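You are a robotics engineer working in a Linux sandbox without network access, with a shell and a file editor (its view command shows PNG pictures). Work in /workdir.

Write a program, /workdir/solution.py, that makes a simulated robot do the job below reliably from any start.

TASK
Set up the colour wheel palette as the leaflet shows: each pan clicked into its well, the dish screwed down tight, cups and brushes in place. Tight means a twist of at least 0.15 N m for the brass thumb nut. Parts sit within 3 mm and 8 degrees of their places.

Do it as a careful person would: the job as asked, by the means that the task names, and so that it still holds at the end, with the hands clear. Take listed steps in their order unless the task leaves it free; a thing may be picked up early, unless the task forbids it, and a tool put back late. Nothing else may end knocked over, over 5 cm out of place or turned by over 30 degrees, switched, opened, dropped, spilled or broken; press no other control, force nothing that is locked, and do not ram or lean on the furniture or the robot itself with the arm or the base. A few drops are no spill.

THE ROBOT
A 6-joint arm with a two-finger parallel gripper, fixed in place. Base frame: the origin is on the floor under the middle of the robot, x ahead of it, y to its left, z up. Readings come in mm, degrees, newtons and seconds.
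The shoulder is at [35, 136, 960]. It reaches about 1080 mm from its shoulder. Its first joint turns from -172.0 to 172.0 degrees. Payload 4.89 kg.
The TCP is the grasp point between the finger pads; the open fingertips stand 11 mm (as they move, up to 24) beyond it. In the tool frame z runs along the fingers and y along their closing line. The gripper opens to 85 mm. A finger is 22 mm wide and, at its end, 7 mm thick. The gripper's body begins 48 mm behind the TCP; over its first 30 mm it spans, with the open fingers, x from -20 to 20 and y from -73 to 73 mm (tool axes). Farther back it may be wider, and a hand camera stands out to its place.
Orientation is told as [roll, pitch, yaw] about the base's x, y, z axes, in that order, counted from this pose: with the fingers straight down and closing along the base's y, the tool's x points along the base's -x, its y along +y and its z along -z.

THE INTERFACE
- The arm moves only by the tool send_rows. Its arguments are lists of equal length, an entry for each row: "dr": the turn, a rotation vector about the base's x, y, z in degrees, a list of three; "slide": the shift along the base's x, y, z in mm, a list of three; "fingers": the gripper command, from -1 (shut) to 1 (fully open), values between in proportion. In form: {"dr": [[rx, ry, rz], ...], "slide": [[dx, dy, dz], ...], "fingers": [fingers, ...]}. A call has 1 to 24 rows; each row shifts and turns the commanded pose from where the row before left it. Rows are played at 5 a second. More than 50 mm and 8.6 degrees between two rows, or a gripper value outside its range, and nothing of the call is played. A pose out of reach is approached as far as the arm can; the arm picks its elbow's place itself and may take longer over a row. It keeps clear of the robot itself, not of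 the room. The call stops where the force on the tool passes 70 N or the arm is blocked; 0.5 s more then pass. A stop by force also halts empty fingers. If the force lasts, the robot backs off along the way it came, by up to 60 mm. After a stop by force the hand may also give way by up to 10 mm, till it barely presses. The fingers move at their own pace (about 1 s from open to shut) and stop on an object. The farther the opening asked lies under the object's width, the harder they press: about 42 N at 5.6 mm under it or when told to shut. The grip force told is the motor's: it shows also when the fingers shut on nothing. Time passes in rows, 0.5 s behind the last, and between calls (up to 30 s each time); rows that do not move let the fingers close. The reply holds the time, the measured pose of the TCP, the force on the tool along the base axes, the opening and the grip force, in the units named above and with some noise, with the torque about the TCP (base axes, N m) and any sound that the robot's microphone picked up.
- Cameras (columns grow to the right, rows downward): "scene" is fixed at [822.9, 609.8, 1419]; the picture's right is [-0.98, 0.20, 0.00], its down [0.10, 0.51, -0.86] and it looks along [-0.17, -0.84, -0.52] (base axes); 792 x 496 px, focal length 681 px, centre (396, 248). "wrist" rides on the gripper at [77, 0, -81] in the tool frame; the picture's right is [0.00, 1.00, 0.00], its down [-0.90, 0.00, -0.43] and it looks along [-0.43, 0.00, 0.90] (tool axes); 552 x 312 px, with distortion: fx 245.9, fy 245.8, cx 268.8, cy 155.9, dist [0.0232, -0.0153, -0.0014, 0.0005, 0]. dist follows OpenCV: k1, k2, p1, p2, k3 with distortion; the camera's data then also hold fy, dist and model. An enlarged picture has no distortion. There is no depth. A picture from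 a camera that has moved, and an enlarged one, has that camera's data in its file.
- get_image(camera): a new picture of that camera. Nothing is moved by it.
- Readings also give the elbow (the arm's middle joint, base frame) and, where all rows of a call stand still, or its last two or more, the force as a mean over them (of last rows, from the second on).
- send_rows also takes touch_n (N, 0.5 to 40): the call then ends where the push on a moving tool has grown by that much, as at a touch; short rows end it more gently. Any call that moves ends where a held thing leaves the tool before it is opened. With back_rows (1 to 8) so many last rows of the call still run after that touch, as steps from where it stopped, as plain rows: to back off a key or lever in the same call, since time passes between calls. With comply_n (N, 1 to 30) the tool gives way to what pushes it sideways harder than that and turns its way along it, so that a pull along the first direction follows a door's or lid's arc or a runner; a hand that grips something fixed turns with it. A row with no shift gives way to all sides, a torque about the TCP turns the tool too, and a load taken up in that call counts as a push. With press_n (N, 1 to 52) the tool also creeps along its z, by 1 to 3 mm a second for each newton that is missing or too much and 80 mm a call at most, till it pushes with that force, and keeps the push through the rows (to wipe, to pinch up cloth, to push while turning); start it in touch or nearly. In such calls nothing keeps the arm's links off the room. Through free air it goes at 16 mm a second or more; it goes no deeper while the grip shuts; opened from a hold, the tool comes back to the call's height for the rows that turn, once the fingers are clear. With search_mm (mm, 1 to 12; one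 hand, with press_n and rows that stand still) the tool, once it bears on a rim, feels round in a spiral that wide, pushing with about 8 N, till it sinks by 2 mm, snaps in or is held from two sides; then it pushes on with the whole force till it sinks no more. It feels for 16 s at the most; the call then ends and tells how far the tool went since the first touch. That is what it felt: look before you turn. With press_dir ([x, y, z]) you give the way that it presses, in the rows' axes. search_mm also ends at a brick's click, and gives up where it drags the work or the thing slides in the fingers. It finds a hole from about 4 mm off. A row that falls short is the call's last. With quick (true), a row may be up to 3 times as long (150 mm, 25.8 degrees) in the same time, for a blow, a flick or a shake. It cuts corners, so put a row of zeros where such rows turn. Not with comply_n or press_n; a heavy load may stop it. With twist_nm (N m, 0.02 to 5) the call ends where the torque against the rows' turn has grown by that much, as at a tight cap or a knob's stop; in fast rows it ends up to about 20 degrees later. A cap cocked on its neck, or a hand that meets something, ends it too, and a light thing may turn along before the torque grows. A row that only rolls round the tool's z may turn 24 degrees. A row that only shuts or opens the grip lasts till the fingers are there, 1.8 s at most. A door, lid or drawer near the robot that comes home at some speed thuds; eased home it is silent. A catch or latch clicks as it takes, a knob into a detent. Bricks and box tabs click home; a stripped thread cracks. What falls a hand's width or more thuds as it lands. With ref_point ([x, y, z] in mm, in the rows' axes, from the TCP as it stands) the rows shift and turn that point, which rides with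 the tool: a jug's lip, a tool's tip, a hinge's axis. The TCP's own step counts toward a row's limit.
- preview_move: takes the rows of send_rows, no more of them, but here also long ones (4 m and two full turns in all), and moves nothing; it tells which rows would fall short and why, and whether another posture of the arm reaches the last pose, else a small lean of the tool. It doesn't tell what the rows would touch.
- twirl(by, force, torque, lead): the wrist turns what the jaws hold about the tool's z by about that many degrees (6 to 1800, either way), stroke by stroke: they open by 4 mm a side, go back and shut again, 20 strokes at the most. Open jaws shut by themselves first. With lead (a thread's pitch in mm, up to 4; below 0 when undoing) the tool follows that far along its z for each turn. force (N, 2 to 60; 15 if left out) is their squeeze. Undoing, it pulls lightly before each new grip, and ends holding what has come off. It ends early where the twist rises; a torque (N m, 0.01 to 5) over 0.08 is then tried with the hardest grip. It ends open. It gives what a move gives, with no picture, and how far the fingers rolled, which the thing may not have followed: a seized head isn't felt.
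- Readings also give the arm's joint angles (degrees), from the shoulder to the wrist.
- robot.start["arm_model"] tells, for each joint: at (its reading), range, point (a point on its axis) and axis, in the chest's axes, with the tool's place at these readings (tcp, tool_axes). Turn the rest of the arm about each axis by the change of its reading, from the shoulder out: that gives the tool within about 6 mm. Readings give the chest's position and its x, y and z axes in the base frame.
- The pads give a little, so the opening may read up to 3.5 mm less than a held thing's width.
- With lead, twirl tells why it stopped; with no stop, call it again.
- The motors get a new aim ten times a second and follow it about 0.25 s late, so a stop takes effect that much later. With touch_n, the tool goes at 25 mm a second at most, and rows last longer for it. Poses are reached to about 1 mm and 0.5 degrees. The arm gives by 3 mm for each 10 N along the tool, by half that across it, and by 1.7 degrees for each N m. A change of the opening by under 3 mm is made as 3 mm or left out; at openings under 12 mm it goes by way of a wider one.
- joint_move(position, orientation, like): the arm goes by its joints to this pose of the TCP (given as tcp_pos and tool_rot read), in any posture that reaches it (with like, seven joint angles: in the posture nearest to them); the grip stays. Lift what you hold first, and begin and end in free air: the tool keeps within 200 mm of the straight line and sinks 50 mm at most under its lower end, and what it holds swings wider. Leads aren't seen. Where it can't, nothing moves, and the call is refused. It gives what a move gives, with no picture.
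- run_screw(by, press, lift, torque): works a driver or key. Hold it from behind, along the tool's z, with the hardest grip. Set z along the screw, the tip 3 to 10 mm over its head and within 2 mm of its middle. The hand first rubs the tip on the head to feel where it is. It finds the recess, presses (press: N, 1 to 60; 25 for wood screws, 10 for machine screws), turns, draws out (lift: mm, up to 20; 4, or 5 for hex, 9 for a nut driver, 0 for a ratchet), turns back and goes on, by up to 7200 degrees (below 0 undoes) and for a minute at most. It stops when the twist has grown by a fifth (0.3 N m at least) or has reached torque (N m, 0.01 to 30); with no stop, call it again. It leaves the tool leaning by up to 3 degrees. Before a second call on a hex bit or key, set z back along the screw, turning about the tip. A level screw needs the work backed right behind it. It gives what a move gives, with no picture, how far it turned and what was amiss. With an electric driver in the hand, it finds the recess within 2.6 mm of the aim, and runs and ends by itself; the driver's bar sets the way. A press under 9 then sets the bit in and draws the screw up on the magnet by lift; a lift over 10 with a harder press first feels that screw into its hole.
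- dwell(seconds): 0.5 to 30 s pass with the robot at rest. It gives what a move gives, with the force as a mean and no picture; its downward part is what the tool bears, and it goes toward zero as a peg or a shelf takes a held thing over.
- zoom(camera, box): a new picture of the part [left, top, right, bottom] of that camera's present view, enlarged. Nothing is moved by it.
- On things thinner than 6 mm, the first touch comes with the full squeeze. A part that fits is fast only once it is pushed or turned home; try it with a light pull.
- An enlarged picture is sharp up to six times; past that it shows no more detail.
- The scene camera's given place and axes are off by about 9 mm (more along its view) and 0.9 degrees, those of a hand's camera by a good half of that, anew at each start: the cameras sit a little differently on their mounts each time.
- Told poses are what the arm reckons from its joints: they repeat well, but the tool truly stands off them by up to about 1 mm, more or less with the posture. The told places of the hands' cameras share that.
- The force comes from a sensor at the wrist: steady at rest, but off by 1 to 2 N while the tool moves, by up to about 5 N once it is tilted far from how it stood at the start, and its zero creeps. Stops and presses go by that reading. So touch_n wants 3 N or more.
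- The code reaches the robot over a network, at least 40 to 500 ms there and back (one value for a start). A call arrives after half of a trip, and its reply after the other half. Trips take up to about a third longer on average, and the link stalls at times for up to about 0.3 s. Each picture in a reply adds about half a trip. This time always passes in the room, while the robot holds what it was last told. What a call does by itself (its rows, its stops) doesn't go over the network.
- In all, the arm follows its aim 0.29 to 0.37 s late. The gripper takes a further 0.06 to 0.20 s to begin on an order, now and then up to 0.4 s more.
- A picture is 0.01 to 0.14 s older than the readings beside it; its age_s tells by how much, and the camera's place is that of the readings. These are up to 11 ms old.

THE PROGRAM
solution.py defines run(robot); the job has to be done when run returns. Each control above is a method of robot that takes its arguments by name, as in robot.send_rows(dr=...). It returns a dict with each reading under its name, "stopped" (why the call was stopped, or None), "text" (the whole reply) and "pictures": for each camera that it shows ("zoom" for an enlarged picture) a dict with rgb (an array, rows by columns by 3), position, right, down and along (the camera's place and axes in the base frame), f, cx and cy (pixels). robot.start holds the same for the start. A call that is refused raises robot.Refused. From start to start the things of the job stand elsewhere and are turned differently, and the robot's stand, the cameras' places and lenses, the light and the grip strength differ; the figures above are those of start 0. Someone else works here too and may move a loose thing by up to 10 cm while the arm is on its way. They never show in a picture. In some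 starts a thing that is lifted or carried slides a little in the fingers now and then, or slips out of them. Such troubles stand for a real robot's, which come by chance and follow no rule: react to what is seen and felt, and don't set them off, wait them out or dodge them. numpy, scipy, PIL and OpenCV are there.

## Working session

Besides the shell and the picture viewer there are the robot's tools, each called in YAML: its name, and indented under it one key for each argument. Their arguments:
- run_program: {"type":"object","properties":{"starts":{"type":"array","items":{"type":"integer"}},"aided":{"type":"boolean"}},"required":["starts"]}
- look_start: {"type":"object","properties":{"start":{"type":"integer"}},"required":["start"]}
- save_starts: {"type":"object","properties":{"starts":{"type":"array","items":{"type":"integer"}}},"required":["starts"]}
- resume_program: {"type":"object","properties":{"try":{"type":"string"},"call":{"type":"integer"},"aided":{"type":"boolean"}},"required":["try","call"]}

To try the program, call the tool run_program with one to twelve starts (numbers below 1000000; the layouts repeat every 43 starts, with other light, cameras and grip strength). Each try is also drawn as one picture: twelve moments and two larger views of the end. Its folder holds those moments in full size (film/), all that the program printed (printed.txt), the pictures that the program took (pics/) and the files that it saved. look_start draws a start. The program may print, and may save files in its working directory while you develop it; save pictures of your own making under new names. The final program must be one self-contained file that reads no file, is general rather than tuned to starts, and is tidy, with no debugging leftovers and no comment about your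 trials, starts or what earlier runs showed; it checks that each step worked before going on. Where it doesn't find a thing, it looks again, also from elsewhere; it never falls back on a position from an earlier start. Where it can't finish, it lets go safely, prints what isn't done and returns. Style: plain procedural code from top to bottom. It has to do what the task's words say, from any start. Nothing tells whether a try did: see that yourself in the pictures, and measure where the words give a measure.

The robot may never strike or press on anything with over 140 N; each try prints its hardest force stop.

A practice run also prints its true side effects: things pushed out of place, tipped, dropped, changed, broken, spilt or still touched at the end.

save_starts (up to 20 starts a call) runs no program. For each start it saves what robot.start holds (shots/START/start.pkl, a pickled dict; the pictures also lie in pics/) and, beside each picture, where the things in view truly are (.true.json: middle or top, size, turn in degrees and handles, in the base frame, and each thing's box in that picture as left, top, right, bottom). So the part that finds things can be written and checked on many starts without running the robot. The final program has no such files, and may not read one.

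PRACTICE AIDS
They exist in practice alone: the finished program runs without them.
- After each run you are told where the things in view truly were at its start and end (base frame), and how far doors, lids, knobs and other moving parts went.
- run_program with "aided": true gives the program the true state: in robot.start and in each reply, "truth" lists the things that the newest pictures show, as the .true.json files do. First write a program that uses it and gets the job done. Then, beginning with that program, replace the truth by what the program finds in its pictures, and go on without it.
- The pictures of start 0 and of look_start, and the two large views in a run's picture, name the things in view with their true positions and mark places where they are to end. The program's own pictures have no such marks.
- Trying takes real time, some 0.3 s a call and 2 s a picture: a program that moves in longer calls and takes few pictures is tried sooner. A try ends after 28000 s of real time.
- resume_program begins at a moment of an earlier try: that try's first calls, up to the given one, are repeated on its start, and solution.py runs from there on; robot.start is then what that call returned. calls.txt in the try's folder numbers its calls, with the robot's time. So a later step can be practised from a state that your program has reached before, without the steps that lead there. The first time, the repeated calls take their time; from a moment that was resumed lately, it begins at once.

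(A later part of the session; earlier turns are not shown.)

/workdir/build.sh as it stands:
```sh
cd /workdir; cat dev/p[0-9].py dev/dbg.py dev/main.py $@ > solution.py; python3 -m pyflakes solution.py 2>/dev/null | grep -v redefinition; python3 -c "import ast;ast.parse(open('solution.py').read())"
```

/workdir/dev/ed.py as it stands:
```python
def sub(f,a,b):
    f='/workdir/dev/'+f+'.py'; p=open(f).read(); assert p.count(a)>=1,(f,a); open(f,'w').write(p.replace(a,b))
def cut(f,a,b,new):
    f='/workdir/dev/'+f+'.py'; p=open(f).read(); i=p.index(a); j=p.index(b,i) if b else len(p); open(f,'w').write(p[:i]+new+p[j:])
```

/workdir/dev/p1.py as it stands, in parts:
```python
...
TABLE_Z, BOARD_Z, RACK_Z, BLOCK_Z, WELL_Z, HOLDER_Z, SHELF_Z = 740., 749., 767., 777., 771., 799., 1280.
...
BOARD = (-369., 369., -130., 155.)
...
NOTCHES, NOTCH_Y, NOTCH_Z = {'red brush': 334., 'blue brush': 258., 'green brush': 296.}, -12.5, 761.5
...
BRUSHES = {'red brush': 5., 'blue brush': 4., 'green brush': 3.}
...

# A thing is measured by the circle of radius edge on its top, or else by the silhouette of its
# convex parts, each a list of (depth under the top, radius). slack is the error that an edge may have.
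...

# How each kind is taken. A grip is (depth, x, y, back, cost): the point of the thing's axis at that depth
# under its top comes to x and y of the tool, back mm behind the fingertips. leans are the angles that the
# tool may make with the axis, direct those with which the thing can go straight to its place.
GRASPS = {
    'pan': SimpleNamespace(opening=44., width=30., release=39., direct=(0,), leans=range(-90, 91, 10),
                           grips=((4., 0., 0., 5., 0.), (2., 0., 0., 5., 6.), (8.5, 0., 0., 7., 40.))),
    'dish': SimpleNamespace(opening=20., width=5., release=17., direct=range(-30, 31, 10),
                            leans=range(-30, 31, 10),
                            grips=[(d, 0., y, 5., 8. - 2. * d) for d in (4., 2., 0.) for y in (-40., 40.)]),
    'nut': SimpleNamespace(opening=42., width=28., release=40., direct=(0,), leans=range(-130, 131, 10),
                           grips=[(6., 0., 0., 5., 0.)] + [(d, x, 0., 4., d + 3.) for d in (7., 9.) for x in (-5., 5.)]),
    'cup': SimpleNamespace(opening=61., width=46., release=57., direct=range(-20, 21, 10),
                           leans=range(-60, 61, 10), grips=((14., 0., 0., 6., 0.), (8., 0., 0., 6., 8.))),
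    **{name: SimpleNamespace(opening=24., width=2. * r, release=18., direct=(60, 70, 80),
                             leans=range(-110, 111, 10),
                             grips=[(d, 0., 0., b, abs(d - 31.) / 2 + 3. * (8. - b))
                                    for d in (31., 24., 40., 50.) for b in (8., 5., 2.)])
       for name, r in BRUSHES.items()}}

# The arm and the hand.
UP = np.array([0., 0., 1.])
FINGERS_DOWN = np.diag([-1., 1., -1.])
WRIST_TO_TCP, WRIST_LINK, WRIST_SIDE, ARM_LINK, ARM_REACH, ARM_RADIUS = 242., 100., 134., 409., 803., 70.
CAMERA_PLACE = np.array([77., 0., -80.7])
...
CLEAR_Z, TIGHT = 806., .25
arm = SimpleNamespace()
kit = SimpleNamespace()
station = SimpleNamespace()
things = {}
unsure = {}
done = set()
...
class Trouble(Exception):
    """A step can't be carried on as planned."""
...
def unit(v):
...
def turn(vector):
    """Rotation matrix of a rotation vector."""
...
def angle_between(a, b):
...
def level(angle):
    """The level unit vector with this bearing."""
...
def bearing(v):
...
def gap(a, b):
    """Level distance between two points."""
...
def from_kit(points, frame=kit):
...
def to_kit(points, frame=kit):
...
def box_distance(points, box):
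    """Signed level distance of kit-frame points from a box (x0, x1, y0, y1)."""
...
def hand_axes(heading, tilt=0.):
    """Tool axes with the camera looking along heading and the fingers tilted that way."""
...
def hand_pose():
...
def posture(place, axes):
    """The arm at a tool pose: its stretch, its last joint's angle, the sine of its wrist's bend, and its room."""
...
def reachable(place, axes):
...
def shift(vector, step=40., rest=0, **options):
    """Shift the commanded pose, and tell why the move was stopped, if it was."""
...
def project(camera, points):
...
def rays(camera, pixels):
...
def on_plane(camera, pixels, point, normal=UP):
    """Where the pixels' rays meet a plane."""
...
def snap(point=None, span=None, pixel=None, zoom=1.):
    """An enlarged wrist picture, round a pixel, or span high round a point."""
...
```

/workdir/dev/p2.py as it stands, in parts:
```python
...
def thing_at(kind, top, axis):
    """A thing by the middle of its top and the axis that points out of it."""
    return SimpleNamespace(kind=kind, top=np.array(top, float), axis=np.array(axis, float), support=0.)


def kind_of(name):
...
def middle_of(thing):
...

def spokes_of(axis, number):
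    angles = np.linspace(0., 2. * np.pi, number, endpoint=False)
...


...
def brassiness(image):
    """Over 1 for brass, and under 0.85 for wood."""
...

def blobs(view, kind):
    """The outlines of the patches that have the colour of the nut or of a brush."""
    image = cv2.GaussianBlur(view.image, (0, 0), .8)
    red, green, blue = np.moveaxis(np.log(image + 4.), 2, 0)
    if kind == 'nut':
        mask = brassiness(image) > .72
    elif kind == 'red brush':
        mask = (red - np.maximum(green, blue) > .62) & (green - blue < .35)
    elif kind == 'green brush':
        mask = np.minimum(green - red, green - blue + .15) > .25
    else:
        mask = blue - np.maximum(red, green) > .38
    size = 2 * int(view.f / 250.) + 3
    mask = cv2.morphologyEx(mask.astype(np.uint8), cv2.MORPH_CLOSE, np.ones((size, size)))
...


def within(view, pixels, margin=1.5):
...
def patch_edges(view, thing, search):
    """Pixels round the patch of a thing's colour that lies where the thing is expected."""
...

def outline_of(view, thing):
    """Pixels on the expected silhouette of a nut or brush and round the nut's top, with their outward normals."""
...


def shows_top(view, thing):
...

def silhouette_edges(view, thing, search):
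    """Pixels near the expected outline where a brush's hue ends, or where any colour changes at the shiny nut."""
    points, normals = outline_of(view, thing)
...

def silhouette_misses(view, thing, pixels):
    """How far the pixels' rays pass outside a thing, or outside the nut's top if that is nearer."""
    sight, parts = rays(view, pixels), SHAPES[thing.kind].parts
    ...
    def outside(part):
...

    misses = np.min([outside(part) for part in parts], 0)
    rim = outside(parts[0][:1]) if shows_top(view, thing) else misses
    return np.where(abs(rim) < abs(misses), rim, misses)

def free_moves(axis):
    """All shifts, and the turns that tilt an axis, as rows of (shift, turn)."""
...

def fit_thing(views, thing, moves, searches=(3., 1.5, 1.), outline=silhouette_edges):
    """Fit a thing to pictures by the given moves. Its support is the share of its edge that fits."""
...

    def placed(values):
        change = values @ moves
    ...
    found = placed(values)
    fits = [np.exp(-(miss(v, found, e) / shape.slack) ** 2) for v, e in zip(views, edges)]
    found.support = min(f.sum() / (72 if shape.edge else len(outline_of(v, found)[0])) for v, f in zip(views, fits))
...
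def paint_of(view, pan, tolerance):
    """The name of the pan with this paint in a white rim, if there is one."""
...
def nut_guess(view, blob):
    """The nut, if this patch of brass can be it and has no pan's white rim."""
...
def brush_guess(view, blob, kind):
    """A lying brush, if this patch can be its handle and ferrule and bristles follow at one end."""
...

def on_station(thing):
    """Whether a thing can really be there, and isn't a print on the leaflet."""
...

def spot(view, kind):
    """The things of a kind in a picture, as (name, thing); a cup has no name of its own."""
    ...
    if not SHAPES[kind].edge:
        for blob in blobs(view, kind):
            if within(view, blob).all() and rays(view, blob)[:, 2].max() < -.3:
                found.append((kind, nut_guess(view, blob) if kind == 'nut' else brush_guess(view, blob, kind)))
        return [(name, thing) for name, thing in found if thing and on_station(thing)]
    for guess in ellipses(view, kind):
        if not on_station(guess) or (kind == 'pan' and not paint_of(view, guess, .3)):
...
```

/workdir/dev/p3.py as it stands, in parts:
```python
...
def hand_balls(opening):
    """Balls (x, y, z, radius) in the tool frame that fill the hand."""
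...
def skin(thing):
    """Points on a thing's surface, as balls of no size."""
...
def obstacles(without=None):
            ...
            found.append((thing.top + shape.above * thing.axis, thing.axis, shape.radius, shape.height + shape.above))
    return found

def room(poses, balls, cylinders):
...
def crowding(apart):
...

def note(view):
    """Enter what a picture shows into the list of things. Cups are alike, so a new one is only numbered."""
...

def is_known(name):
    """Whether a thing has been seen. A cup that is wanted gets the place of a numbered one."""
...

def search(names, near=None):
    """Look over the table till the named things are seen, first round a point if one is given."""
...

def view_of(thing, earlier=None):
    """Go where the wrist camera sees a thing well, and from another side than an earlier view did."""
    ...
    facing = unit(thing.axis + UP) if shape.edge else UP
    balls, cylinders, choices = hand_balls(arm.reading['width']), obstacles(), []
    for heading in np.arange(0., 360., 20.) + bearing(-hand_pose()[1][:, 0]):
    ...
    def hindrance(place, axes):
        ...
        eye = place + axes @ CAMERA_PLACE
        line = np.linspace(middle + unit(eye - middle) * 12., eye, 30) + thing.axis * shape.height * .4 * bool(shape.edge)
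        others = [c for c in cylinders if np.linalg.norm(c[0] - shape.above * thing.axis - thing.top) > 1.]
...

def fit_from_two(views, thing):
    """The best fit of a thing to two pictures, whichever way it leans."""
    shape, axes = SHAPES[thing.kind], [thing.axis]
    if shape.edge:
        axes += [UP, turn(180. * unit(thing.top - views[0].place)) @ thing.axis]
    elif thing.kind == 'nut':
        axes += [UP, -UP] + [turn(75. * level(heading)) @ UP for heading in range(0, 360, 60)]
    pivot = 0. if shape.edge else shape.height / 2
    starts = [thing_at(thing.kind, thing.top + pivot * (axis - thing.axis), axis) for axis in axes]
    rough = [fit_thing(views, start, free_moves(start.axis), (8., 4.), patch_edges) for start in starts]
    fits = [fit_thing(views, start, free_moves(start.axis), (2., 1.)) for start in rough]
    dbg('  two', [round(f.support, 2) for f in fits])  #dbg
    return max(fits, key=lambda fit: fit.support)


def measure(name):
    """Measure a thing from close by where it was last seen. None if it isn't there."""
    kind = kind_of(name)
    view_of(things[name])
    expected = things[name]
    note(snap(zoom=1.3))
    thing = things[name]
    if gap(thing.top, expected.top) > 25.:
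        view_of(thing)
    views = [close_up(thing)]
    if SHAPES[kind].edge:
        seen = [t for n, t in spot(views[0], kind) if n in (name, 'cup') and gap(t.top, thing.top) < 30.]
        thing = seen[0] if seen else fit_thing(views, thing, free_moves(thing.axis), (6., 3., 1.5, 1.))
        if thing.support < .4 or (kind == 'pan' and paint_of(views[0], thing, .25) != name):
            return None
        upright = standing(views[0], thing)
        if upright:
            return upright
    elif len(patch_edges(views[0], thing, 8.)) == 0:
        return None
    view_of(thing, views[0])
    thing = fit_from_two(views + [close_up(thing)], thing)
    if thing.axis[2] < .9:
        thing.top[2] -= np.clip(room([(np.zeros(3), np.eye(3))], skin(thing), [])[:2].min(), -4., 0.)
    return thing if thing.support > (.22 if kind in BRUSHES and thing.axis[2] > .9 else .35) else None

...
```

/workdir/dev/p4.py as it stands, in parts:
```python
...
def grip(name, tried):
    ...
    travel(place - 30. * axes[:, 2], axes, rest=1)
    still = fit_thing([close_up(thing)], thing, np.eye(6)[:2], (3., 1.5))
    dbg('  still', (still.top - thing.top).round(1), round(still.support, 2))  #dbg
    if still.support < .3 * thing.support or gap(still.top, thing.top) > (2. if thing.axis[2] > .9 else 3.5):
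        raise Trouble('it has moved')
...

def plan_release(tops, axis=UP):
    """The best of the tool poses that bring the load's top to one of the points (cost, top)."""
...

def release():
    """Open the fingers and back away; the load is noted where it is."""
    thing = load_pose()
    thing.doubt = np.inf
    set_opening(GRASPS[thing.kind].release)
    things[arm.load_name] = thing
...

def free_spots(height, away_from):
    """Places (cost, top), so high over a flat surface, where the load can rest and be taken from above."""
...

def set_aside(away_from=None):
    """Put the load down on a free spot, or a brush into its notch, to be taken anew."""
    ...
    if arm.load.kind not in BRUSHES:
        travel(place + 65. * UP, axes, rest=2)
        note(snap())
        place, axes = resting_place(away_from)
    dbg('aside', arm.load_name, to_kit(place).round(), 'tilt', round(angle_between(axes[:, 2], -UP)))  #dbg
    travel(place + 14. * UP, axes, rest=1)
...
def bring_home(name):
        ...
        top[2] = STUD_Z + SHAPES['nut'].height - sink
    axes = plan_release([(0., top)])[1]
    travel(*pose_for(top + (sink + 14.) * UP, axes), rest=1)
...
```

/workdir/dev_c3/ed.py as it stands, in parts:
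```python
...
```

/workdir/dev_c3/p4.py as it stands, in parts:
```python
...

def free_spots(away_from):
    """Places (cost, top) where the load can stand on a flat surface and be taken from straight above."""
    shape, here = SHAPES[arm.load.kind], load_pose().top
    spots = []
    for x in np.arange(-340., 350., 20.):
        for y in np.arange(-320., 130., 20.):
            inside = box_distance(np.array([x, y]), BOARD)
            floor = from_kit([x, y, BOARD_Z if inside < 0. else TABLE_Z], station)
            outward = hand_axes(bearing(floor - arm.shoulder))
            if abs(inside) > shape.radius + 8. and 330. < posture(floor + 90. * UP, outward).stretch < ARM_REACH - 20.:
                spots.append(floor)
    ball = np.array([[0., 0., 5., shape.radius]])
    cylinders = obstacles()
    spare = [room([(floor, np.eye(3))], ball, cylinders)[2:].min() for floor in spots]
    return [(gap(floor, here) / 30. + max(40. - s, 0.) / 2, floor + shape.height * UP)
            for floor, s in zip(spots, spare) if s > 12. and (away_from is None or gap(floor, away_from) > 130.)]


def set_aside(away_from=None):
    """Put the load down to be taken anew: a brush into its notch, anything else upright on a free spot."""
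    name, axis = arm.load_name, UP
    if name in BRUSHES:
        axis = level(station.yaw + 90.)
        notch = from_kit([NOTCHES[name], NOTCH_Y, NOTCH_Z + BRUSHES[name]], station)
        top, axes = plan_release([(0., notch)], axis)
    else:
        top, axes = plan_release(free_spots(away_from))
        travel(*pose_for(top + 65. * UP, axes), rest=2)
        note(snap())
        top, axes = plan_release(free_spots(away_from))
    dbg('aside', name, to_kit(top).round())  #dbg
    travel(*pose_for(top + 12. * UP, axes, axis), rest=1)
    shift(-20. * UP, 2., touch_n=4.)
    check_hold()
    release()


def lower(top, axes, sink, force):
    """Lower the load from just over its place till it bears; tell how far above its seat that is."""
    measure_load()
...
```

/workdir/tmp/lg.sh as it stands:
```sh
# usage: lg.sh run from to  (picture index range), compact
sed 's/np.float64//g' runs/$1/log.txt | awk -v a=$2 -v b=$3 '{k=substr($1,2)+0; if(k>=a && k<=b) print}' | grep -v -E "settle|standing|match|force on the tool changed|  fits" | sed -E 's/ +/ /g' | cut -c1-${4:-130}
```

View /workdir/tmp/a.png

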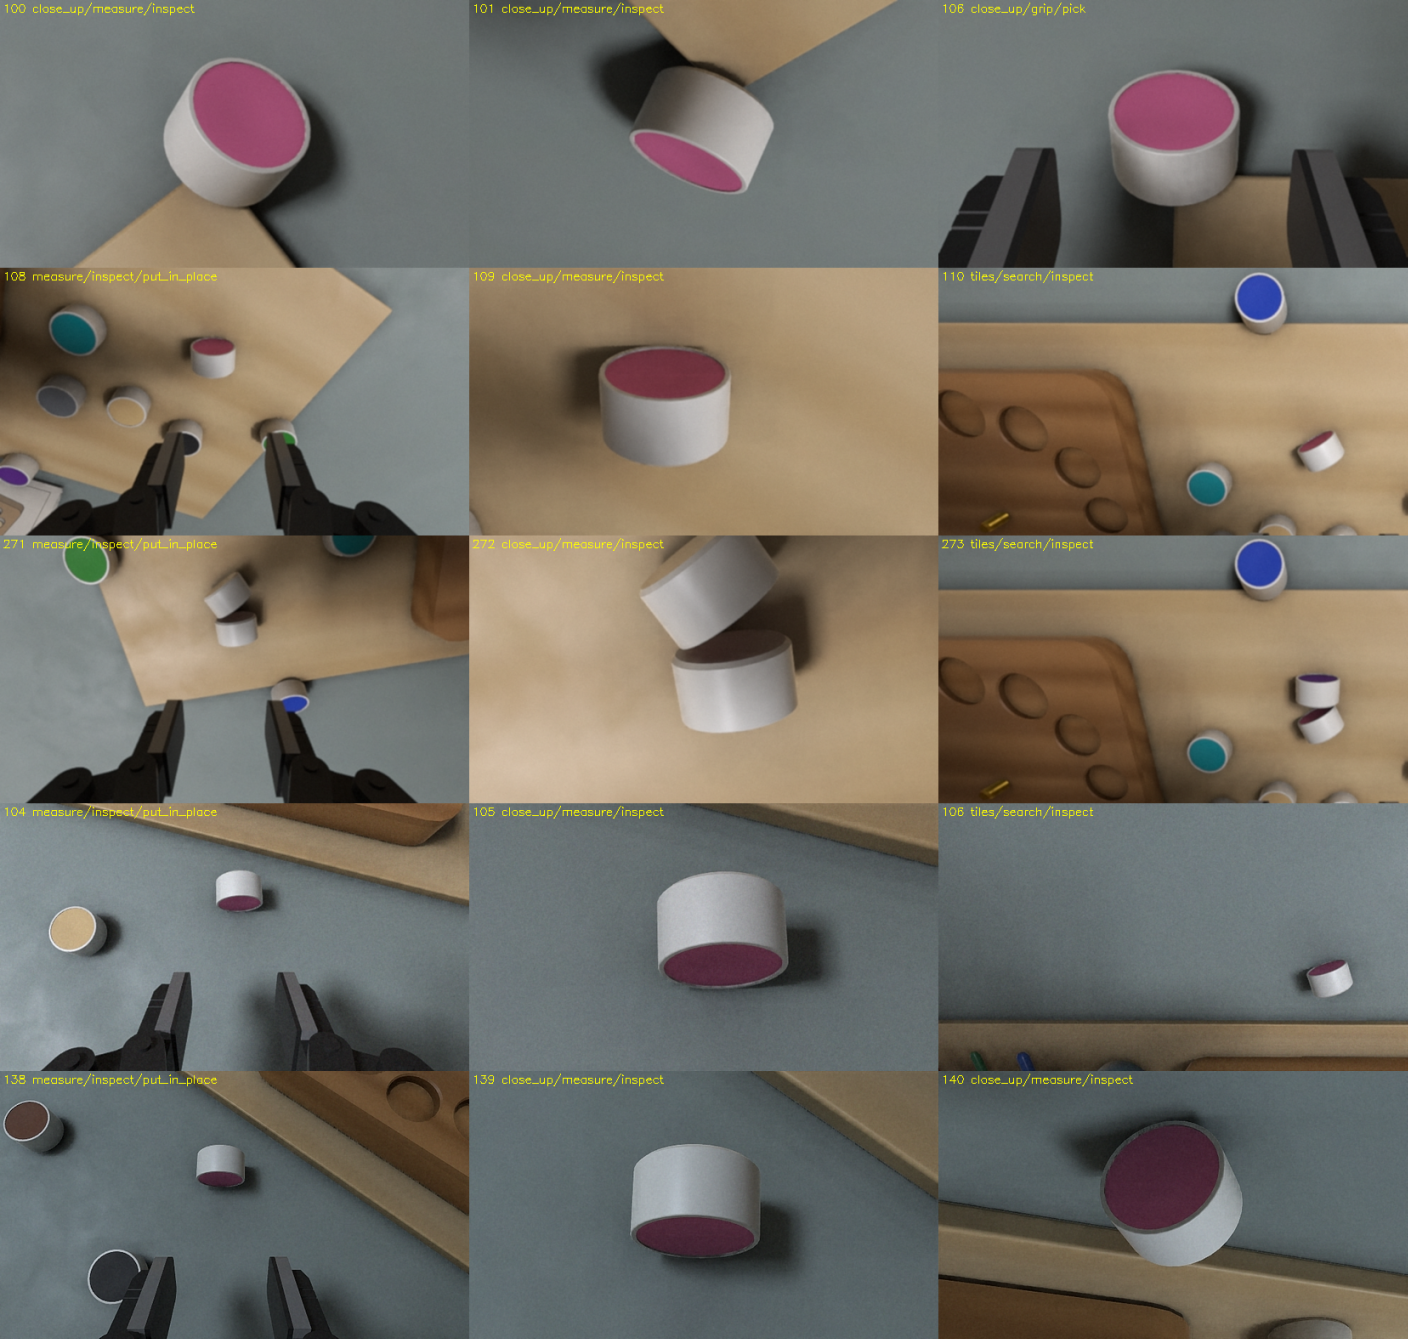

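```bash
cd /workdir && sh tmp/lg.sh 016_start14 196 208 | grep -E "still|pick|insp"; sh tmp/lg.sh 016_start12 232 244 | grep -E "still|pick|insp"; cat > tmp/e.py <<'EOF'
exec(open('dev/ed.py').read())
cut('p1','# A thing is measured by','# How each kind is taken','''# A thing is measured by the circle of radius edge on its top, which may be off by slack, or else by
# the silhouette of its convex parts, each a list of (depth under the top, radius).
SHAPES = {
    'pan': SimpleNamespace(radius=15., height=17., above=0., edge=13.7, slack=.4, parts=([(0., 15.), (17., 15.)],)),
    'dish': SimpleNamespace(radius=43., height=20., above=0., edge=41.3, slack=.7, parts=([(0., 43.), (20., 43.)],)),
    'cup': SimpleNamespace(radius=23., height=45., above=0., edge=21., slack=.6, parts=([(0., 23.), (45., 23.)],)),
    'nut': SimpleNamespace(radius=14., height=27., above=0., edge=None,
                           parts=([(0., 13.5), (11.5, 13.6)], [(11.5, 9.), (27., 9.)])),
    **{name: SimpleNamespace(radius=r, height=100., above=25. + 6. * r, edge=None,
                             parts=([(0., r), (97., r), (100., .55 * r)],)) for name, r in BRUSHES.items()}}

''')
cut('p1','# How each kind is taken','# The arm and the hand','''# How each kind is taken. A grip is (depth, x, y, back, cost): the point of the thing's axis at that depth
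# under its top comes to x and y of the tool, back mm behind the fingertips. leans are the angles that the
# tool may make with the axis, direct those with which the thing can go straight to its place.
# Put down with a tilt of up to rights, it falls back upright; toppled, it has the tilt lying.
GRASPS = {
    'pan': SimpleNamespace(
        opening=44., width=30., release=39., direct=(0,), leans=range(-140, 141, 10), rights=36., lying=90.,
        grips=((4., 0., 0., 5., 0.), (2., 0., 0., 5., 6.), (8.5, 0., 0., 7., 40.), (12., 0., 0., 4., 45.))),
    'dish': SimpleNamespace(
        opening=20., width=5., release=17., direct=range(-30, 31, 10), leans=range(-50, 51, 10), rights=20., lying=0.,
        grips=[(d, 0., y, 5., 8. - 2. * d) for d in (4., 2., 0.) for y in (-40., 40.)]),
    'nut': SimpleNamespace(
        opening=42., width=28., release=40., direct=(0,), leans=range(-140, 141, 10), rights=8., lying=72.,
        grips=[(6., 0., 0., 5., 0.)] + [(d, x, 0., 4., d + 3.) for d in (7., 9.) for x in (-5., 5.)]),
    'cup': SimpleNamespace(
        opening=61., width=46., release=57., direct=range(-20, 21, 10), leans=range(-140, 141, 10), rights=22.,
        lying=90., grips=((14., 0., 0., 6., 0.), (8., 0., 0., 6., 8.), (30., 0., 0., 6., 30.))),
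    **{name: SimpleNamespace(
        opening=24., width=2. * r, release=18., direct=(60, 70, 80), leans=range(-110, 111, 10),
        grips=[(d, 0., 0., b, abs(d - 31.) / 2 + 3. * (8. - b)) for d in (31., 24., 40., 50.) for b in (8., 5., 2.)])
       for name, r in BRUSHES.items()}}

''')
cut('p2','def blobs','    elif kind ==','''def blobs(view, kind):
    """The outlines of the patches that have the colour of a kind's outside."""
    image = cv2.GaussianBlur(view.image, (0, 0), .8)
    red, green, blue = np.moveaxis(np.log(image + 4.), 2, 0)
    if kind == 'nut':
        mask = brassiness(image) > .72
    elif kind == 'pan':
        white = np.minimum(image.min(2), 255.).astype(np.uint8)
        around = cv2.medianBlur(white, 2 * min(int(view.f / 6.), 125) + 1)
        mask = (white > 1.25 * around + 3.) & (abs(red - blue) < .3)
    elif kind == 'cup':
        mask = np.minimum(blue, green + .25) - red > .45
''')
cut('p2','def outline_of','def silhouette_edges','''def face_of(view, thing):
    """The ring (depth, radius) round the end face that a thing shows, as a list of one or none."""
    parts, facing = SHAPES[thing.kind].parts, unit(view.place - middle_of(thing)) @ thing.axis
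    return [] if thing.kind in BRUSHES or abs(facing) < .3 else parts[0][:1] if facing > 0. else parts[-1][-1:]


def outline_of(view, thing):
    """Pixels on a thing's expected silhouette and round its end face, with their outward normals."""
    spokes = spokes_of(thing.axis, 48)
    parts = [part for part in (*SHAPES[thing.kind].parts, face_of(view, thing)) if part]
    hulls = [cv2.convexHull(project(view, np.concatenate([thing.top - depth * thing.axis + radius * spokes
                                                          for depth, radius in part])).astype(np.float32))[:, 0]
             for part in parts]
    pixels, normals = [], []
    for part, hull in zip(parts, hulls):
        sides = np.roll(hull, -1, 0) - hull
        ends = np.cumsum(np.linalg.norm(sides, axis=1))
        along = np.arange(160) * ends[-1] / 160.
        at = np.searchsorted(ends, along)
        tangents = unit(sides[at])
        points = hull[at] + sides[at] - (ends[at] - along)[:, None] * tangents
        inside = np.array([max(cv2.pointPolygonTest(other, tuple(point), True) for other in hulls) for point in points])
        keep = inside > 1. if len(part) == 1 else inside < .5
        pixels.append(points[keep])
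        normals.append(tangents[keep, ::-1] * [1., -1.])
    return np.concatenate(pixels), np.concatenate(normals)


''')
sub('p2',"where a brush's hue ends, or where any colour changes at the shiny nut.","where a brush's hue ends or, for other things, any colour changes.")
sub('p2',"or outside the nut's top if that is nearer.","or outside its end face if that is nearer.")
sub('p2',"""    misses = np.min([outside(part) for part in parts], 0)
    rim = outside(parts[0][:1]) if shows_top(view, thing) else misses
""","""    misses, face = np.min([outside(part) for part in parts], 0), face_of(view, thing)
    rim = outside(face) if face else misses
""")
cut('p2','def fit_thing','    def placed','''def fit_thing(views, thing, moves, searches=(3., 1.5, 1.), find=None):
    """Fit a thing to pictures by the given moves. Its support is the share of its edge that fits."""
    shape = SHAPES[thing.kind]
    find = find or (top_edges if shape.edge else silhouette_edges)
    miss, slack = (top_misses, shape.slack) if find is top_edges else (silhouette_misses, .8)

''')
cut('p2',"    fits = [np.exp(-(miss(v, found, e)","    return found",'''    found.support = min(np.exp(-(miss(view, found, pixels) / slack) ** 2).sum()
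                        / (72 if find is top_edges else len(outline_of(view, found)[0]))
                        for view, pixels in zip(views, edges))
''')
sub('p2',"def on_station(thing):",'''def toppled_guess(view, blob, kind):
    """A pan or cup that lies or stands on its head, if this patch has its size and an outline fits."""
    shape = SHAPES[kind]
    flat = on_plane(view, cv2.convexHull(blob)[:, 0], UP * (BOARD_Z + shape.height * .7))
    middle = (flat.min(0) + flat.max(0)) / 2
    area = cv2.contourArea(flat[:, :2].astype(np.float32)) * unit(view.place - middle)[2]
    if not .5 < area / (2. * shape.radius * shape.height) < 2.2:
        return None
    starts = [thing_at(kind, middle + axis * shape.height / 2, axis) for axis in (-UP, *map(level, range(0, 180, 30)))]
    fits = [fit_thing([view], start, np.eye(6)[[0, 1, 2, 5]], (6., 3., 1.5), silhouette_edges) for start in starts]
    best = max(fits, key=lambda fit: fit.support)
    dbg('  toppled?', kind, to_kit(middle).round(), round(area), [round(f.support, 2) for f in fits])  #dbg
    return best if best.support > .55 else None


def on_station(thing):''')
sub('p2',"def spot(view, kind):",'''def whole_blobs(view, kind):
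    """The patches that lie wholly in a picture and below the camera."""
    return [blob for blob in blobs(view, kind) if within(view, blob).all() and rays(view, blob)[:, 2].max() < -.3]


def spot(view, kind):''')
sub('p2',"""        for blob in blobs(view, kind):
            if within(view, blob).all() and rays(view, blob)[:, 2].max() < -.3:
                found.append((kind, nut_guess(view, blob) if kind == 'nut' else brush_guess(view, blob, kind)))
        return [(name, thing) for name, thing in found if thing and on_station(thing)]
""","""        for blob in whole_blobs(view, kind):
            found.append((kind, nut_guess(view, blob) if kind == 'nut' else brush_guess(view, blob, kind)))
        return [(name, thing) for name, thing in found if thing and on_station(thing)]
""")
EOF
python3 tmp/e.py; cat > tmp/t1.py <<'EOF'
exec(open('/workdir/dev/off.py').read())
import time
ims=[]
for run,ks in (('016_start25',[108,110,271,273,114]),('016_start19',[104,106,110]),('016_start27',[138])):
    L=load(run)
    for k in ks:
        l=L[k]; setup(l); vars(station).update(l['station']); v=cam(l); i=bgr(v); t0=time.time(); print(run,k)
        for b in whole_blobs(v,'pan'):
            dots(i,b,(0,0,255),1,.5)
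            t=toppled_guess(v,b,'pan')
            if t: dots(i,outline_of(v,t)[0],(0,255,0),1,.6); text(i,'%.2f %d'%(t.support,to_kit(middle_of(t))[2]),project(v,t.top)+[20,-10])
        ims.append(i); print(round(time.time()-t0,2))
mont(ims,3)
EOF
python3 tmp/t1.py | sed 's/np.float64//g' | grep -v toppled | xargs
```

```text
[197 810] inspect red brush [ 69.1 75.6 873.8] tilt 4 sup 0.5
[203 815] pick red brush lean 50 tilt 46 at [ 66. 63. 854.] stretch 523 roll 10
[204 819] still [ 5.8 -10.7 0. ] 0.54
[207 824] inspect red brush [ 69.6 75.4 874.1] tilt 4 sup 0.48
[207 824] pick red brush lean 50 tilt 47 at [ 64. 63. 854.] stretch 538 roll 19
[208 826] still [ 4. -12.5 0. ] 0.56
[233 909] inspect green brush [115.6 70.5 875.8] tilt 3 sup 0.46
[239 913] pick green brush lean 50 tilt 47 at [129. 70. 856.] stretch 622 roll -108
[240 919] still [-6.6 -5.9 0. ] 0.65
[243 924] inspect green brush [116.2 69.9 875.9] tilt 2 sup 0.64
[243 924] pick green brush lean 50 tilt 48 at [129. 71. 856.] stretch 639 roll -115
[244 927] still [-4.5 -5.6 0. ] 0.61
016_start25 108 1.47 016_start25 110 0.7 016_start25 271 0.84 016_start25 273 0.47 016_start25 114 1.72 016_start19 104 0.5 016_start19 106 0.2 016_start19 110 0.93 016_start27 138 0.71
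```

View /workdir/tmp/a.png

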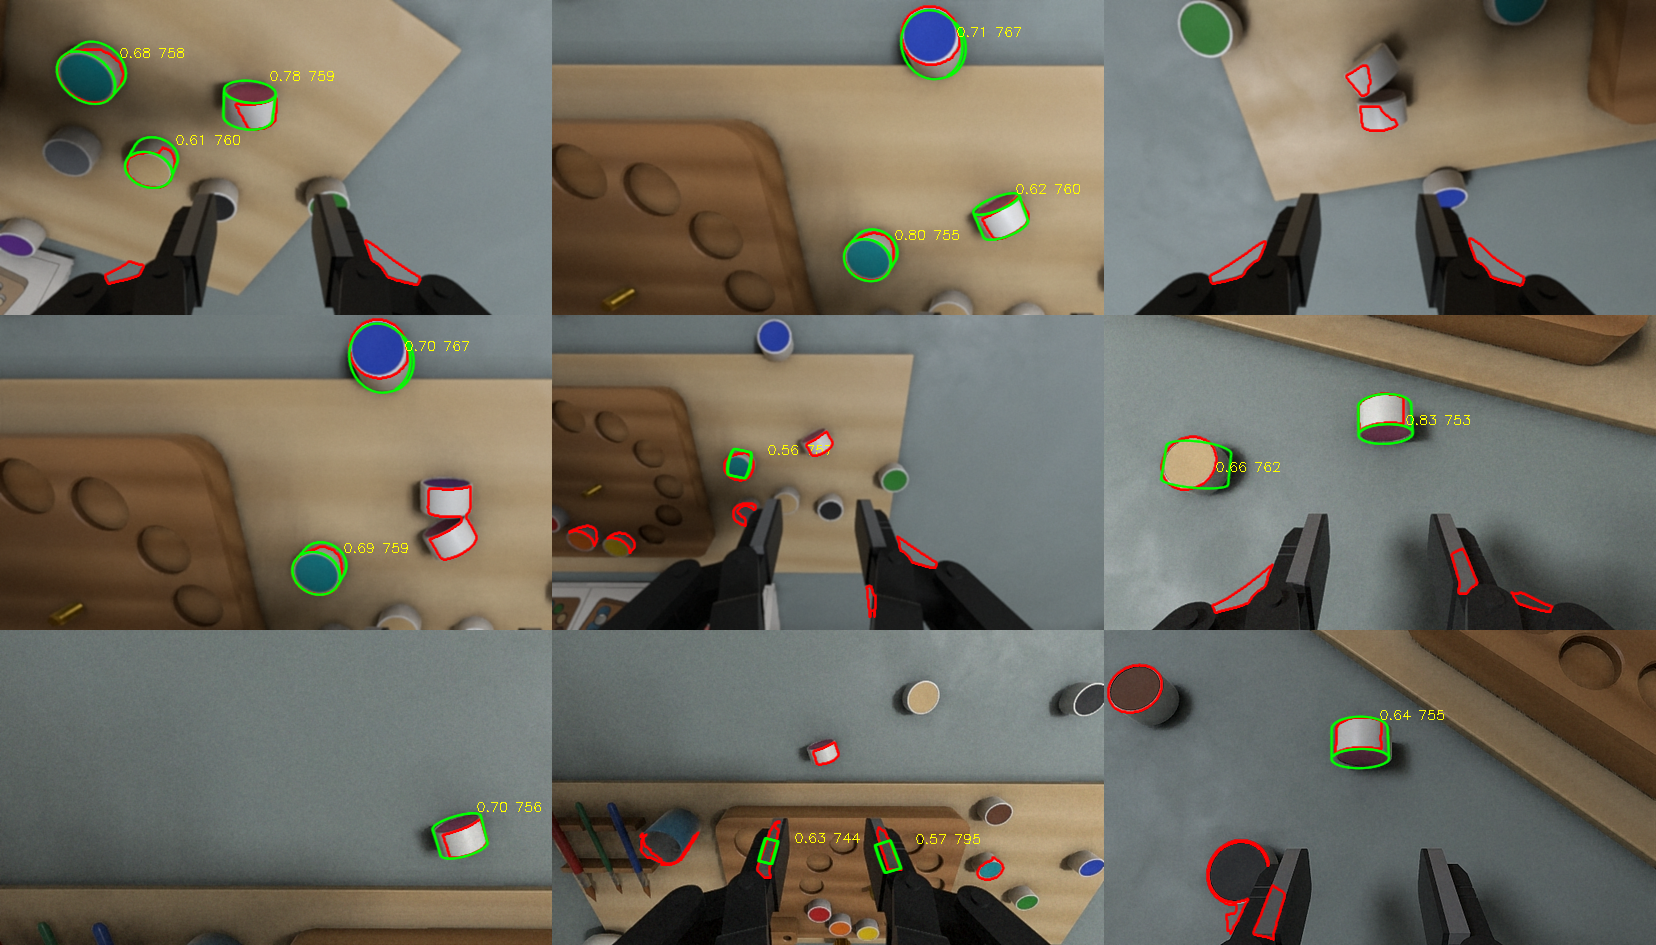

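```bash
cd /workdir && cat > tmp/e.py <<'EOF'
exec(open('dev/ed.py').read())
cut('p2','def toppled_guess','def on_station','')
sub('p2',"def spokes_of(",'''def turned_over(thing):
    """The thing with its two ends exchanged."""
    return SimpleNamespace(**dict(vars(thing), top=2. * middle_of(thing) - thing.top, axis=-thing.axis))


def spokes_of(''')
cut('p3','def note(view)','def is_known','''def off_sight(view, point, others):
    """How far other points lie from the line of sight to a point."""
    return np.linalg.norm(np.cross(others - view.place, unit(point - view.place)), axis=-1)


def note(view):
    """Enter what a picture shows into the list of things. Cups are alike, so a new one is only numbered."""
    seen = [pair for kind in SHAPES for pair in spot(view, kind)]
    pans = [thing for _, thing in seen if thing.kind == 'pan'] + [t for t in things.values() if t.kind == 'pan']
    for name, thing in seen:
        mistakes = (pans if name == 'nut' else []) + ([load_pose()] if arm.load else [])
        if any(off_sight(view, thing.top, other.top) < 14. for other in mistakes):
            continue
        if name == 'cup':
            known = [cup for cup in things if things[cup].kind == 'cup' and gap(things[cup].top, thing.top) < 30.]
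            name = known[0] if known else f'{next(numbers)} cup'
        sight, old = thing.top - view.place, things.get(name)
        if name in done or name == arm.load_name or name in BRUSHES and old and old.axis[2] > .9:
            continue
        thing.doubt = np.linalg.norm(sight) ** 3 / sight[2] ** 2 / view.f
        moved = old is not None and gap(old.top, thing.top) > 20.
        if moved and any(n == name and gap(old.top, t.top) < 20. for n, t in seen):
            continue
        if old is None or thing.doubt < old.doubt or (moved and unit(sight)[2] < -.7):
            if old is None or gap(old.top, thing.top) > 20.: dbg('note', name, to_kit(thing.top).round(), round(thing.support, 2), old and to_kit(old.top).round())  #dbg
            things[name] = thing


def toppled(view, kind):
    """Guesses at toppled pans or cups: patches of their outer colour that nothing known accounts for."""
    shape, (place, axes), guesses = SHAPES[kind], hand_pose(), []
    hand = hand_balls(arm.reading['width'])
    for blob in whole_blobs(view, kind):
        flat = on_plane(view, cv2.convexHull(blob)[:, 0], UP * (BOARD_Z + shape.height * .7))
        middle = (flat.min(0) + flat.max(0)) / 2
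        area = cv2.contourArea(flat[:, :2].astype(np.float32)) * unit(view.place - middle)[2]
        guess = thing_at(kind, middle - UP * shape.height / 2, -UP)
        on_hand = (off_sight(view, middle, place + hand[:, :3] @ axes.T) < hand[:, 3] + 4.)[hand[:, 2] > -70.].any()
        known = any(off_sight(view, middle, middle_of(t)) < SHAPES[t.kind].radius + 4. for t in things.values())
        if .3 < area / (2. * shape.radius * shape.height) < 2.4 and on_station(guess) and not (on_hand or known):
            guesses.append(guess)
    return guesses


''')
sub('p2',"return SimpleNamespace(kind=kind, top=np.array(top, float), axis=np.array(axis, float), support=0.)",
 "return SimpleNamespace(kind=kind, top=np.array(top, float), axis=np.array(axis, float), support=0., doubt=np.inf)")
sub('p4',"    thing.doubt = np.inf\n","")
cut('p3','def search','def view_of','''def search(names, near=None, ruled_out=None):
    """Look over the table till the named things are seen, first round a point if one is given.

    Given the places that are ruled out for it, a single pan or cup is sought as toppled, too."""
    eyes = [(280., 40., 0.), (290., -200., 0.), (0., 40., 0.), (-300., 70., 0.), (-280., -130., 0.),
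            (-280., -330., 0.), (0., -310., 0.)]
    eyes += [(x, y, h) for h, y in ((170., 170.), (170., -120.)) for x in (-400., -150., 100., 350.)]
    eyes += [(x, y, h) for y in (-280., -40., 150.) for x, h in ((-420., -60.), (-380., 90.), (400., -90.), (200., 70.))]
    if near is not None:
        local = to_kit(near, station)
        eyes = [(*(local - 70. * level(90. + h))[:2], h) for h in (0., 120., -120.)] + sorted(
            eyes, key=lambda eye: gap(eye[:2] + 80. * level(90. + eye[2])[:2], local))
    for x, y, heading in eyes:
        if all([is_known(name) for name in names]):
            return
        views = tiles() if look_from(x, y, 1000., heading, frame=station) else []
        for view in views:
            note(view)
        if ruled_out is not None and not is_known(names[0]):
            guesses = [guess for view in views for guess in toppled(view, kind_of(names[0]))
                       if all(gap(guess.top, place) > 25. for place in ruled_out)]
            dbg('toppled?', [to_kit(g.top).round() for g in guesses])  #dbg
            if guesses:
                things[names[0]] = min(guesses, key=lambda guess: gap(guess.top, kit.origin if near is None else near))


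''')
cut('p3','def view_of','    balls, cylinders, choices','''def view_of(thing, earlier=None, facing=None):
    """Go where the wrist camera sees a thing well, and from another side than an earlier view did."""
    shape, middle = SHAPES[thing.kind], middle_of(thing)
    distance = 165. + 1.2 * max(shape.radius, shape.above)
    if facing is None:
        facing = unit(thing.axis + UP) if shows_ring(thing) else UP
''')
sub('p3',"thing.axis * shape.height * .4 * bool(shape.edge)","thing.axis * shape.height * .4 * shows_ring(thing)")
sub('p2',"def spokes_of(",'''def shows_ring(thing):
    """Whether the circle on a thing's top can be seen from above."""
    return bool(SHAPES[thing.kind].edge) and (thing.axis[2] > .6 or thing.kind == 'dish')


def spokes_of(''')
cut('p3','def fit_from_two',None,'''def fit_from_two(views, thing):
    """The best fit of a thing to two pictures, whichever way it leans."""
    shape, axes = SHAPES[thing.kind], [thing.axis]
    rough, fine, pivot = patch_edges, silhouette_edges, shape.height / 2
    if shows_ring(thing):
        axes += [UP, turn(180. * unit(thing.top - views[0].place)) @ thing.axis]
        rough, fine, pivot = top_edges, top_edges, 0.
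    elif shape.edge:
        axes += [UP] + [turn(tilt * level(heading)) @ UP for tilt in (45., 90.) for heading in range(0, 360, 40)]
        rough = silhouette_edges
    elif thing.kind == 'nut':
        axes += [UP, -UP] + [turn(75. * level(heading)) @ UP for heading in range(0, 360, 60)]
    starts = [thing_at(thing.kind, thing.top + pivot * (axis - thing.axis), axis) for axis in axes]
    starts = [fit_thing(views, start, free_moves(start.axis), (8., 4.), rough) for start in starts]
    fits = [fit_thing(views, start, free_moves(start.axis), (2., 1.), fine) for start in starts]
    dbg('  two', [round(f.support, 2) for f in fits])  #dbg
    best = max(fits, key=lambda fit: fit.support)
    if best.axis[2] < .9:
        best.top[2] -= np.clip(room([(np.zeros(3), np.eye(3))], skin(best), [])[:2].min(), -4., 0.)
    return best


def across(view):
    """The shifts square to a camera's sight, as rows of (shift, turn)."""
    return np.pad(view.axes.T[:2], ((0, 0), (0, 3)))


def tell_ends(thing):
    """A toppled pan or cup with its top at the end that has the ring. None if it is upright after all."""
    if thing.axis @ (3. * UP + unit(arm.shoulder - thing.top)) < 0.:
        thing = turned_over(thing)
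    view_of(thing, facing=unit(thing.axis + .8 * UP))
    view = close_up(thing)
    ring = fit_thing([view], thing, across(view), (3., 1.5, 1.))
    dbg('  ends', round(ring.support, 2), (ring.top - thing.top).round(1))  #dbg
    thing = thing if ring.support > .45 else turned_over(thing)
    return None if thing.axis[2] > .9 else thing


def measure(name):
    """Measure a thing from close by where it was last seen. None if it isn't there."""
    kind = kind_of(name)
    view_of(things[name])
    expected = things[name]
    note(snap(zoom=1.3))
    thing = things[name]
    if gap(thing.top, expected.top) > 25.:
        view_of(thing)
    views = [close_up(thing)]
    if shows_ring(thing):
        seen = [t for n, t in spot(views[0], kind) if n in (name, 'cup') and gap(t.top, thing.top) < 30.]
        thing = seen[0] if seen else fit_thing(views, thing, free_moves(thing.axis), (6., 3., 1.5, 1.))
        if thing.support < .4 or (kind == 'pan' and paint_of(views[0], thing, .25) != name):
            return None
        upright = standing(views[0], thing)
        if upright:
            return upright
    elif kind != 'pan' and len(patch_edges(views[0], thing, 8.)) == 0:
        return None
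    view_of(thing, views[0])
    found = fit_from_two(views + [close_up(thing)], thing)
    if SHAPES[kind].edge and not shows_ring(thing):
        return tell_ends(found) if found.support > .55 else None
    return found if found.support > (.5 if kind == 'nut' else .22 if kind in BRUSHES else .35) else None


def inspect(name):
    """Find a thing, from elsewhere if it isn't where it was, and measure how it lies."""
    last = things[name].top if name in things else None
    ruled_out = [] if kind_of(name) in ('pan', 'cup') else None
    for attempt in range(8):
        search([name], last, ruled_out)
        if not is_known(name):
            break
        thing = measure(name)
        if thing:
            thing.doubt = 0.
            things[name] = thing
            unsure.pop(name, None)
            dbg('inspect', name, to_kit(thing.top).round(1), 'tilt', round(angle_between(thing.axis, UP)), 'sup', round(thing.support, 2))  #dbg
            return thing
        dbg('not there', name)  #dbg
        thing = things.pop(name)
        if thing.top[2] > CLEAR_Z:
            unsure[name] = thing
        if ruled_out is not None and attempt and not shows_ring(thing):
            ruled_out.append(thing.top)
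    raise Trouble('it is not to be found')
''')
sub('p4',"""    still = fit_thing([close_up(thing)], thing, np.eye(6)[:2], (3., 1.5))
""","""    view = close_up(thing)
    frontal = shows_ring(thing) and (name == 'dish' or unit(view.place - thing.top) @ thing.axis > .6)
    still = fit_thing([view], thing, across(view), (3., 1.5), top_edges if frontal else silhouette_edges)
""")
sub('p4',"gap(still.top, thing.top) > (2. if thing.axis[2] > .9 else 3.5)","np.linalg.norm(still.top - thing.top) > (2. if lean == 0 else 3.5)")
cut('p4','def plan_release','def release','''def plan_release(choices):
    """The best of the tool poses (cost, place, axes) at which the load could be let go."""
    balls, cylinders = hand_balls(GRASPS[arm.load.kind].release), obstacles()

    def hindrance(place, axes):
        poses = [(place + way, axes) for d in (0., 12., 25., 45.) for way in (d * UP, -d * axes[:, 2])]
        if not all(reachable(*pose) for pose in (poses[0], poses[-2], poses[-1])):
            return np.inf
        apart = room(poses, balls, cylinders)
        apart[:3] += 1.
        return crowding(apart)

    plan = cheapest(choices, hindrance)
    if plan is None:
        raise Trouble('the hand has no room to put it down')
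    return plan


def poses_at(top, axis=UP):
    """The tool poses (cost, place, axes) that bring the load's top to a point and its axis to a direction."""
    axes = pose_for(top, hand_pose()[1], axis)[1]
    turned = [turn(axis * angle) @ axes for angle in range(0, 360, 10)]
    return [(effort(a) + 25. * abs(a[2, 1]) + 10. * a[2, 2], top - a @ arm.load.top, a) for a in turned]


''')
cut('p4','def free_spots','def set_aside','''def free_spots(away_from):
    """Places (cost, point) on a flat surface where the load can rest and be taken from above."""
    radius, here, spots = SHAPES[arm.load.kind].radius, load_pose().top, []
    ball, cylinders = np.array([[0., 0., 5., radius]]), obstacles()
    for x in np.arange(-340., 350., 20.):
        for y in np.arange(-320., 130., 20.):
            inside = box_distance(np.array([x, y]), BOARD)
            floor = from_kit([x, y, BOARD_Z if inside < 0. else TABLE_Z], station)
            stretch = posture(floor + 90. * UP, hand_axes(bearing(floor - arm.shoulder))).stretch
            spare = room([(floor, np.eye(3))], ball, cylinders)[2:].min()
            if (abs(inside) > radius + 14. and 330. < stretch < ARM_REACH - 20. and spare > 12.
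                    and (away_from is None or gap(floor, away_from) > 130.)):
                spots.append((gap(floor, here) / 30. + max(60. - spare, 0.) / 3 + max(stretch - 650., 0.) / 20., floor))
    return spots


def resting_place(away_from):
    """A tool pose for putting the load down: so that it ends upright if the hand can do that, or else lying."""
    name, grasp = arm.load_name, GRASPS[arm.load.kind]
    if name in BRUSHES:
        notch = from_kit([NOTCHES[name], NOTCH_Y, NOTCH_Z + BRUSHES[name]], station)
        return plan_release(poses_at(notch, level(station.yaw + 90.)))
    points, hand, pitches = skin(arm.load)[:, :3], hand_balls(grasp.release), []
    for pitch in range(-50, 51, 5):
        axes = hand_axes(0., pitch)
        tilt, lowest = angle_between(axes @ arm.load.axis, UP), (points @ axes[2]).min()
        cost = tilt if tilt <= grasp.rights else 100. + abs(tilt - grasp.lying)
        pitches.append((cost + 100. * max(lowest + 2. - (hand[:, :3] @ axes[2] - hand[:, 3]).min(), 0.), pitch, lowest))
    _, pitch, lowest = min(pitches)
    middle, choices, spots = middle_of(arm.load), [], free_spots(away_from)
    for heading in range(0, 360, 15):
        axes = hand_axes(heading, pitch)
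        cost = effort(axes) + 5. * (axes @ arm.load.axis) @ unit((load_pose().top - arm.shoulder) * [1., 1., 0.])
        offset = np.r_[axes[:2] @ middle, lowest]
        choices += [(cost + more, floor - offset, axes) for more, floor in spots]
    return plan_release(choices)


''')
sub('p4',"axes = plan_release([(0., top)])[1]","axes = plan_release(poses_at(top))[1]")
sub('p4',"""        travel(place + 65. * UP, axes, rest=2)
        note(snap())
        place, axes = resting_place(away_from)
""","""        travel(place + 65. * UP, axes, rest=2)
        note(snap())
        place, axes = resting_place(away_from)
""")
EOF
python3 tmp/e.py; sh build.sh; cat > tmp/x.py <<'EOF'

# staged test: topple things on purpose, then put them in place
_MAXTR=8; _MAXT=2000
_pp = put_in_place
def _flip(name, times):
    """lay it on its side (times=1) or stand it on its head (2)"""
    g=GRASPS[kind_of(name)]; keep=(g.leans,g.rights)
    inspect(name); g.leans=(-50,-40,40,50); g.rights=-1
    pick(name,[]); set_aside(); g.leans,g.rights=keep
    if times==2:
        inspect(name); things[name]=turned_over(things[name]); pick(name,[]); set_aside()
    t=things[name]; things[name]=thing_at(t.kind,middle_of(t)+[12,-9,50],UP); dbg('FLIPPED',name,times)
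_PLAN={'yellow pan':1,'grey pan':2,'rear cup':1,'front cup':2}
def put_in_place(name):
    if name in _PLAN and name not in done:
        try: _flip(name,_PLAN.pop(name))
        except Trouble as t: dbg('TROUBLE',name,'flip '+str(t)); let_go()
        return _pp(name)
    if name=='red brush':
        r=_pp(name)
        if 'x' not in done:
            for d in ([4,0,0],[0,-4,0]):
                inspect(name); grip(name,[]); shift(np.array(d,float),1.,rest=1); release(); r=_pp(name)
            done.add('x')
        return r
EOF
sh build.sh tmp/x.py
```

```text
(no output)
```

run_program:
  starts: [12]

```text
start 12: the program ran to its end; ended at 306 s after 255 calls; force stops 0; side effects: none; picture: runs/017_start12/film.png
truly, at the start (base frame, mm): palette block middle [732.0, -251.0, 774.0], turned -135.0 degrees; mixing dish middle [640.0, -514.0, 759.0], turned -42.0 degrees; water cup middle [541.0, -336.0, 771.0], turned -135.0 degrees; water cup middle [598.0, -392.0, 771.0], turned -135.0 degrees; short red brush middle [471.0, -462.0, 767.0], turned -135.0 degrees; short blue brush middle [522.0, -406.0, 766.0], turned -135.0 degrees; short green brush middle [493.0, -431.0, 764.0], turned -135.0 degrees; round yellow pan middle [690.0, -21.0, 748.0], turned 86.0 degrees; round orange pan middle [741.0, 14.0, 748.0], turned -151.0 degrees; round red pan middle [1071.0, -98.0, 757.0], turned -11.0 degrees; round pink pan middle [1002.0, -173.0, 757.0], turned -131.0 degrees; round purple pan middle [974.0, -219.0, 757.0], turned -42.0 degrees; round blue pan middle [1014.0, -20.0, 757.0], turned 118.0 degrees; round teal pan middle [854.0, -103.0, 757.0], turned -135.0 degrees; round green pan middle [924.0, 70.0, 757.0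], turned -68.0 degrees; round beige pan middle [974.0, 14.0, 757.0], turned 99.0 degrees
truly, at the end (base frame, mm): palette block middle [733.0, -251.0, 774.0], turned -135.0 degrees; mixing dish middle [641.0, -514.0, 759.0], turned -42.0 degrees; water cup middle [542.0, -336.0, 771.0], turned -135.0 degrees; water cup middle [598.0, -393.0, 771.0], turned -135.0 degrees; short red brush middle [471.0, -462.0, 767.0], turned -135.0 degrees; short blue brush middle [523.0, -406.0, 766.0], turned -135.0 degrees; short green brush middle [494.0, -431.0, 764.0], turned -135.0 degrees; round yellow pan middle [815.0, -277.0, 780.0], turned 130.0 degrees; round orange pan middle [648.0, 89.0, 749.0], turned -151.0 degrees; round red pan middle [1071.0, -98.0, 757.0], turned -11.0 degrees; round pink pan middle [1003.0, -173.0, 757.0], turned -131.0 degrees; round purple pan middle [975.0, -219.0, 757.0], turned -42.0 degrees; round blue pan middle [1015.0, -20.0, 757.0], turned 118.0 degrees; round teal pan middle [855.0, -103.0, 757.0], turned -135.0 degrees; round green pan middle [925.0, 70.0, 757.0], turned -68.0 degrees; round beige pan middle [975.0, 14.0, 757.0], turned 99.0 degrees
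debug abort
real 298 pics 137

 SUMMARY done 1 ['orange pan', 'red pan', 'pink pan', 'purple pan', 'blue pan', 'teal pan', 'green pan', 'beige pan', 'brown pan', 'grey pan', 'black pan', 'dish', 'nut', 'rear cup', 'front cup', 'red brush', 'blue brush', 'green brush'] troubles ['105 grey pan: the hand has no way to it', '113 grey pan: the hand has no way to it', '117 grey pan: the hand has no way to it', '121 grey pan: the hand has no way to it', '125 grey pan: the hand has no way to it', '129 grey pan: the hand has no way to it', '133 grey pan: the hand has no way to it', '137 grey pan: the hand has no way to it']
```

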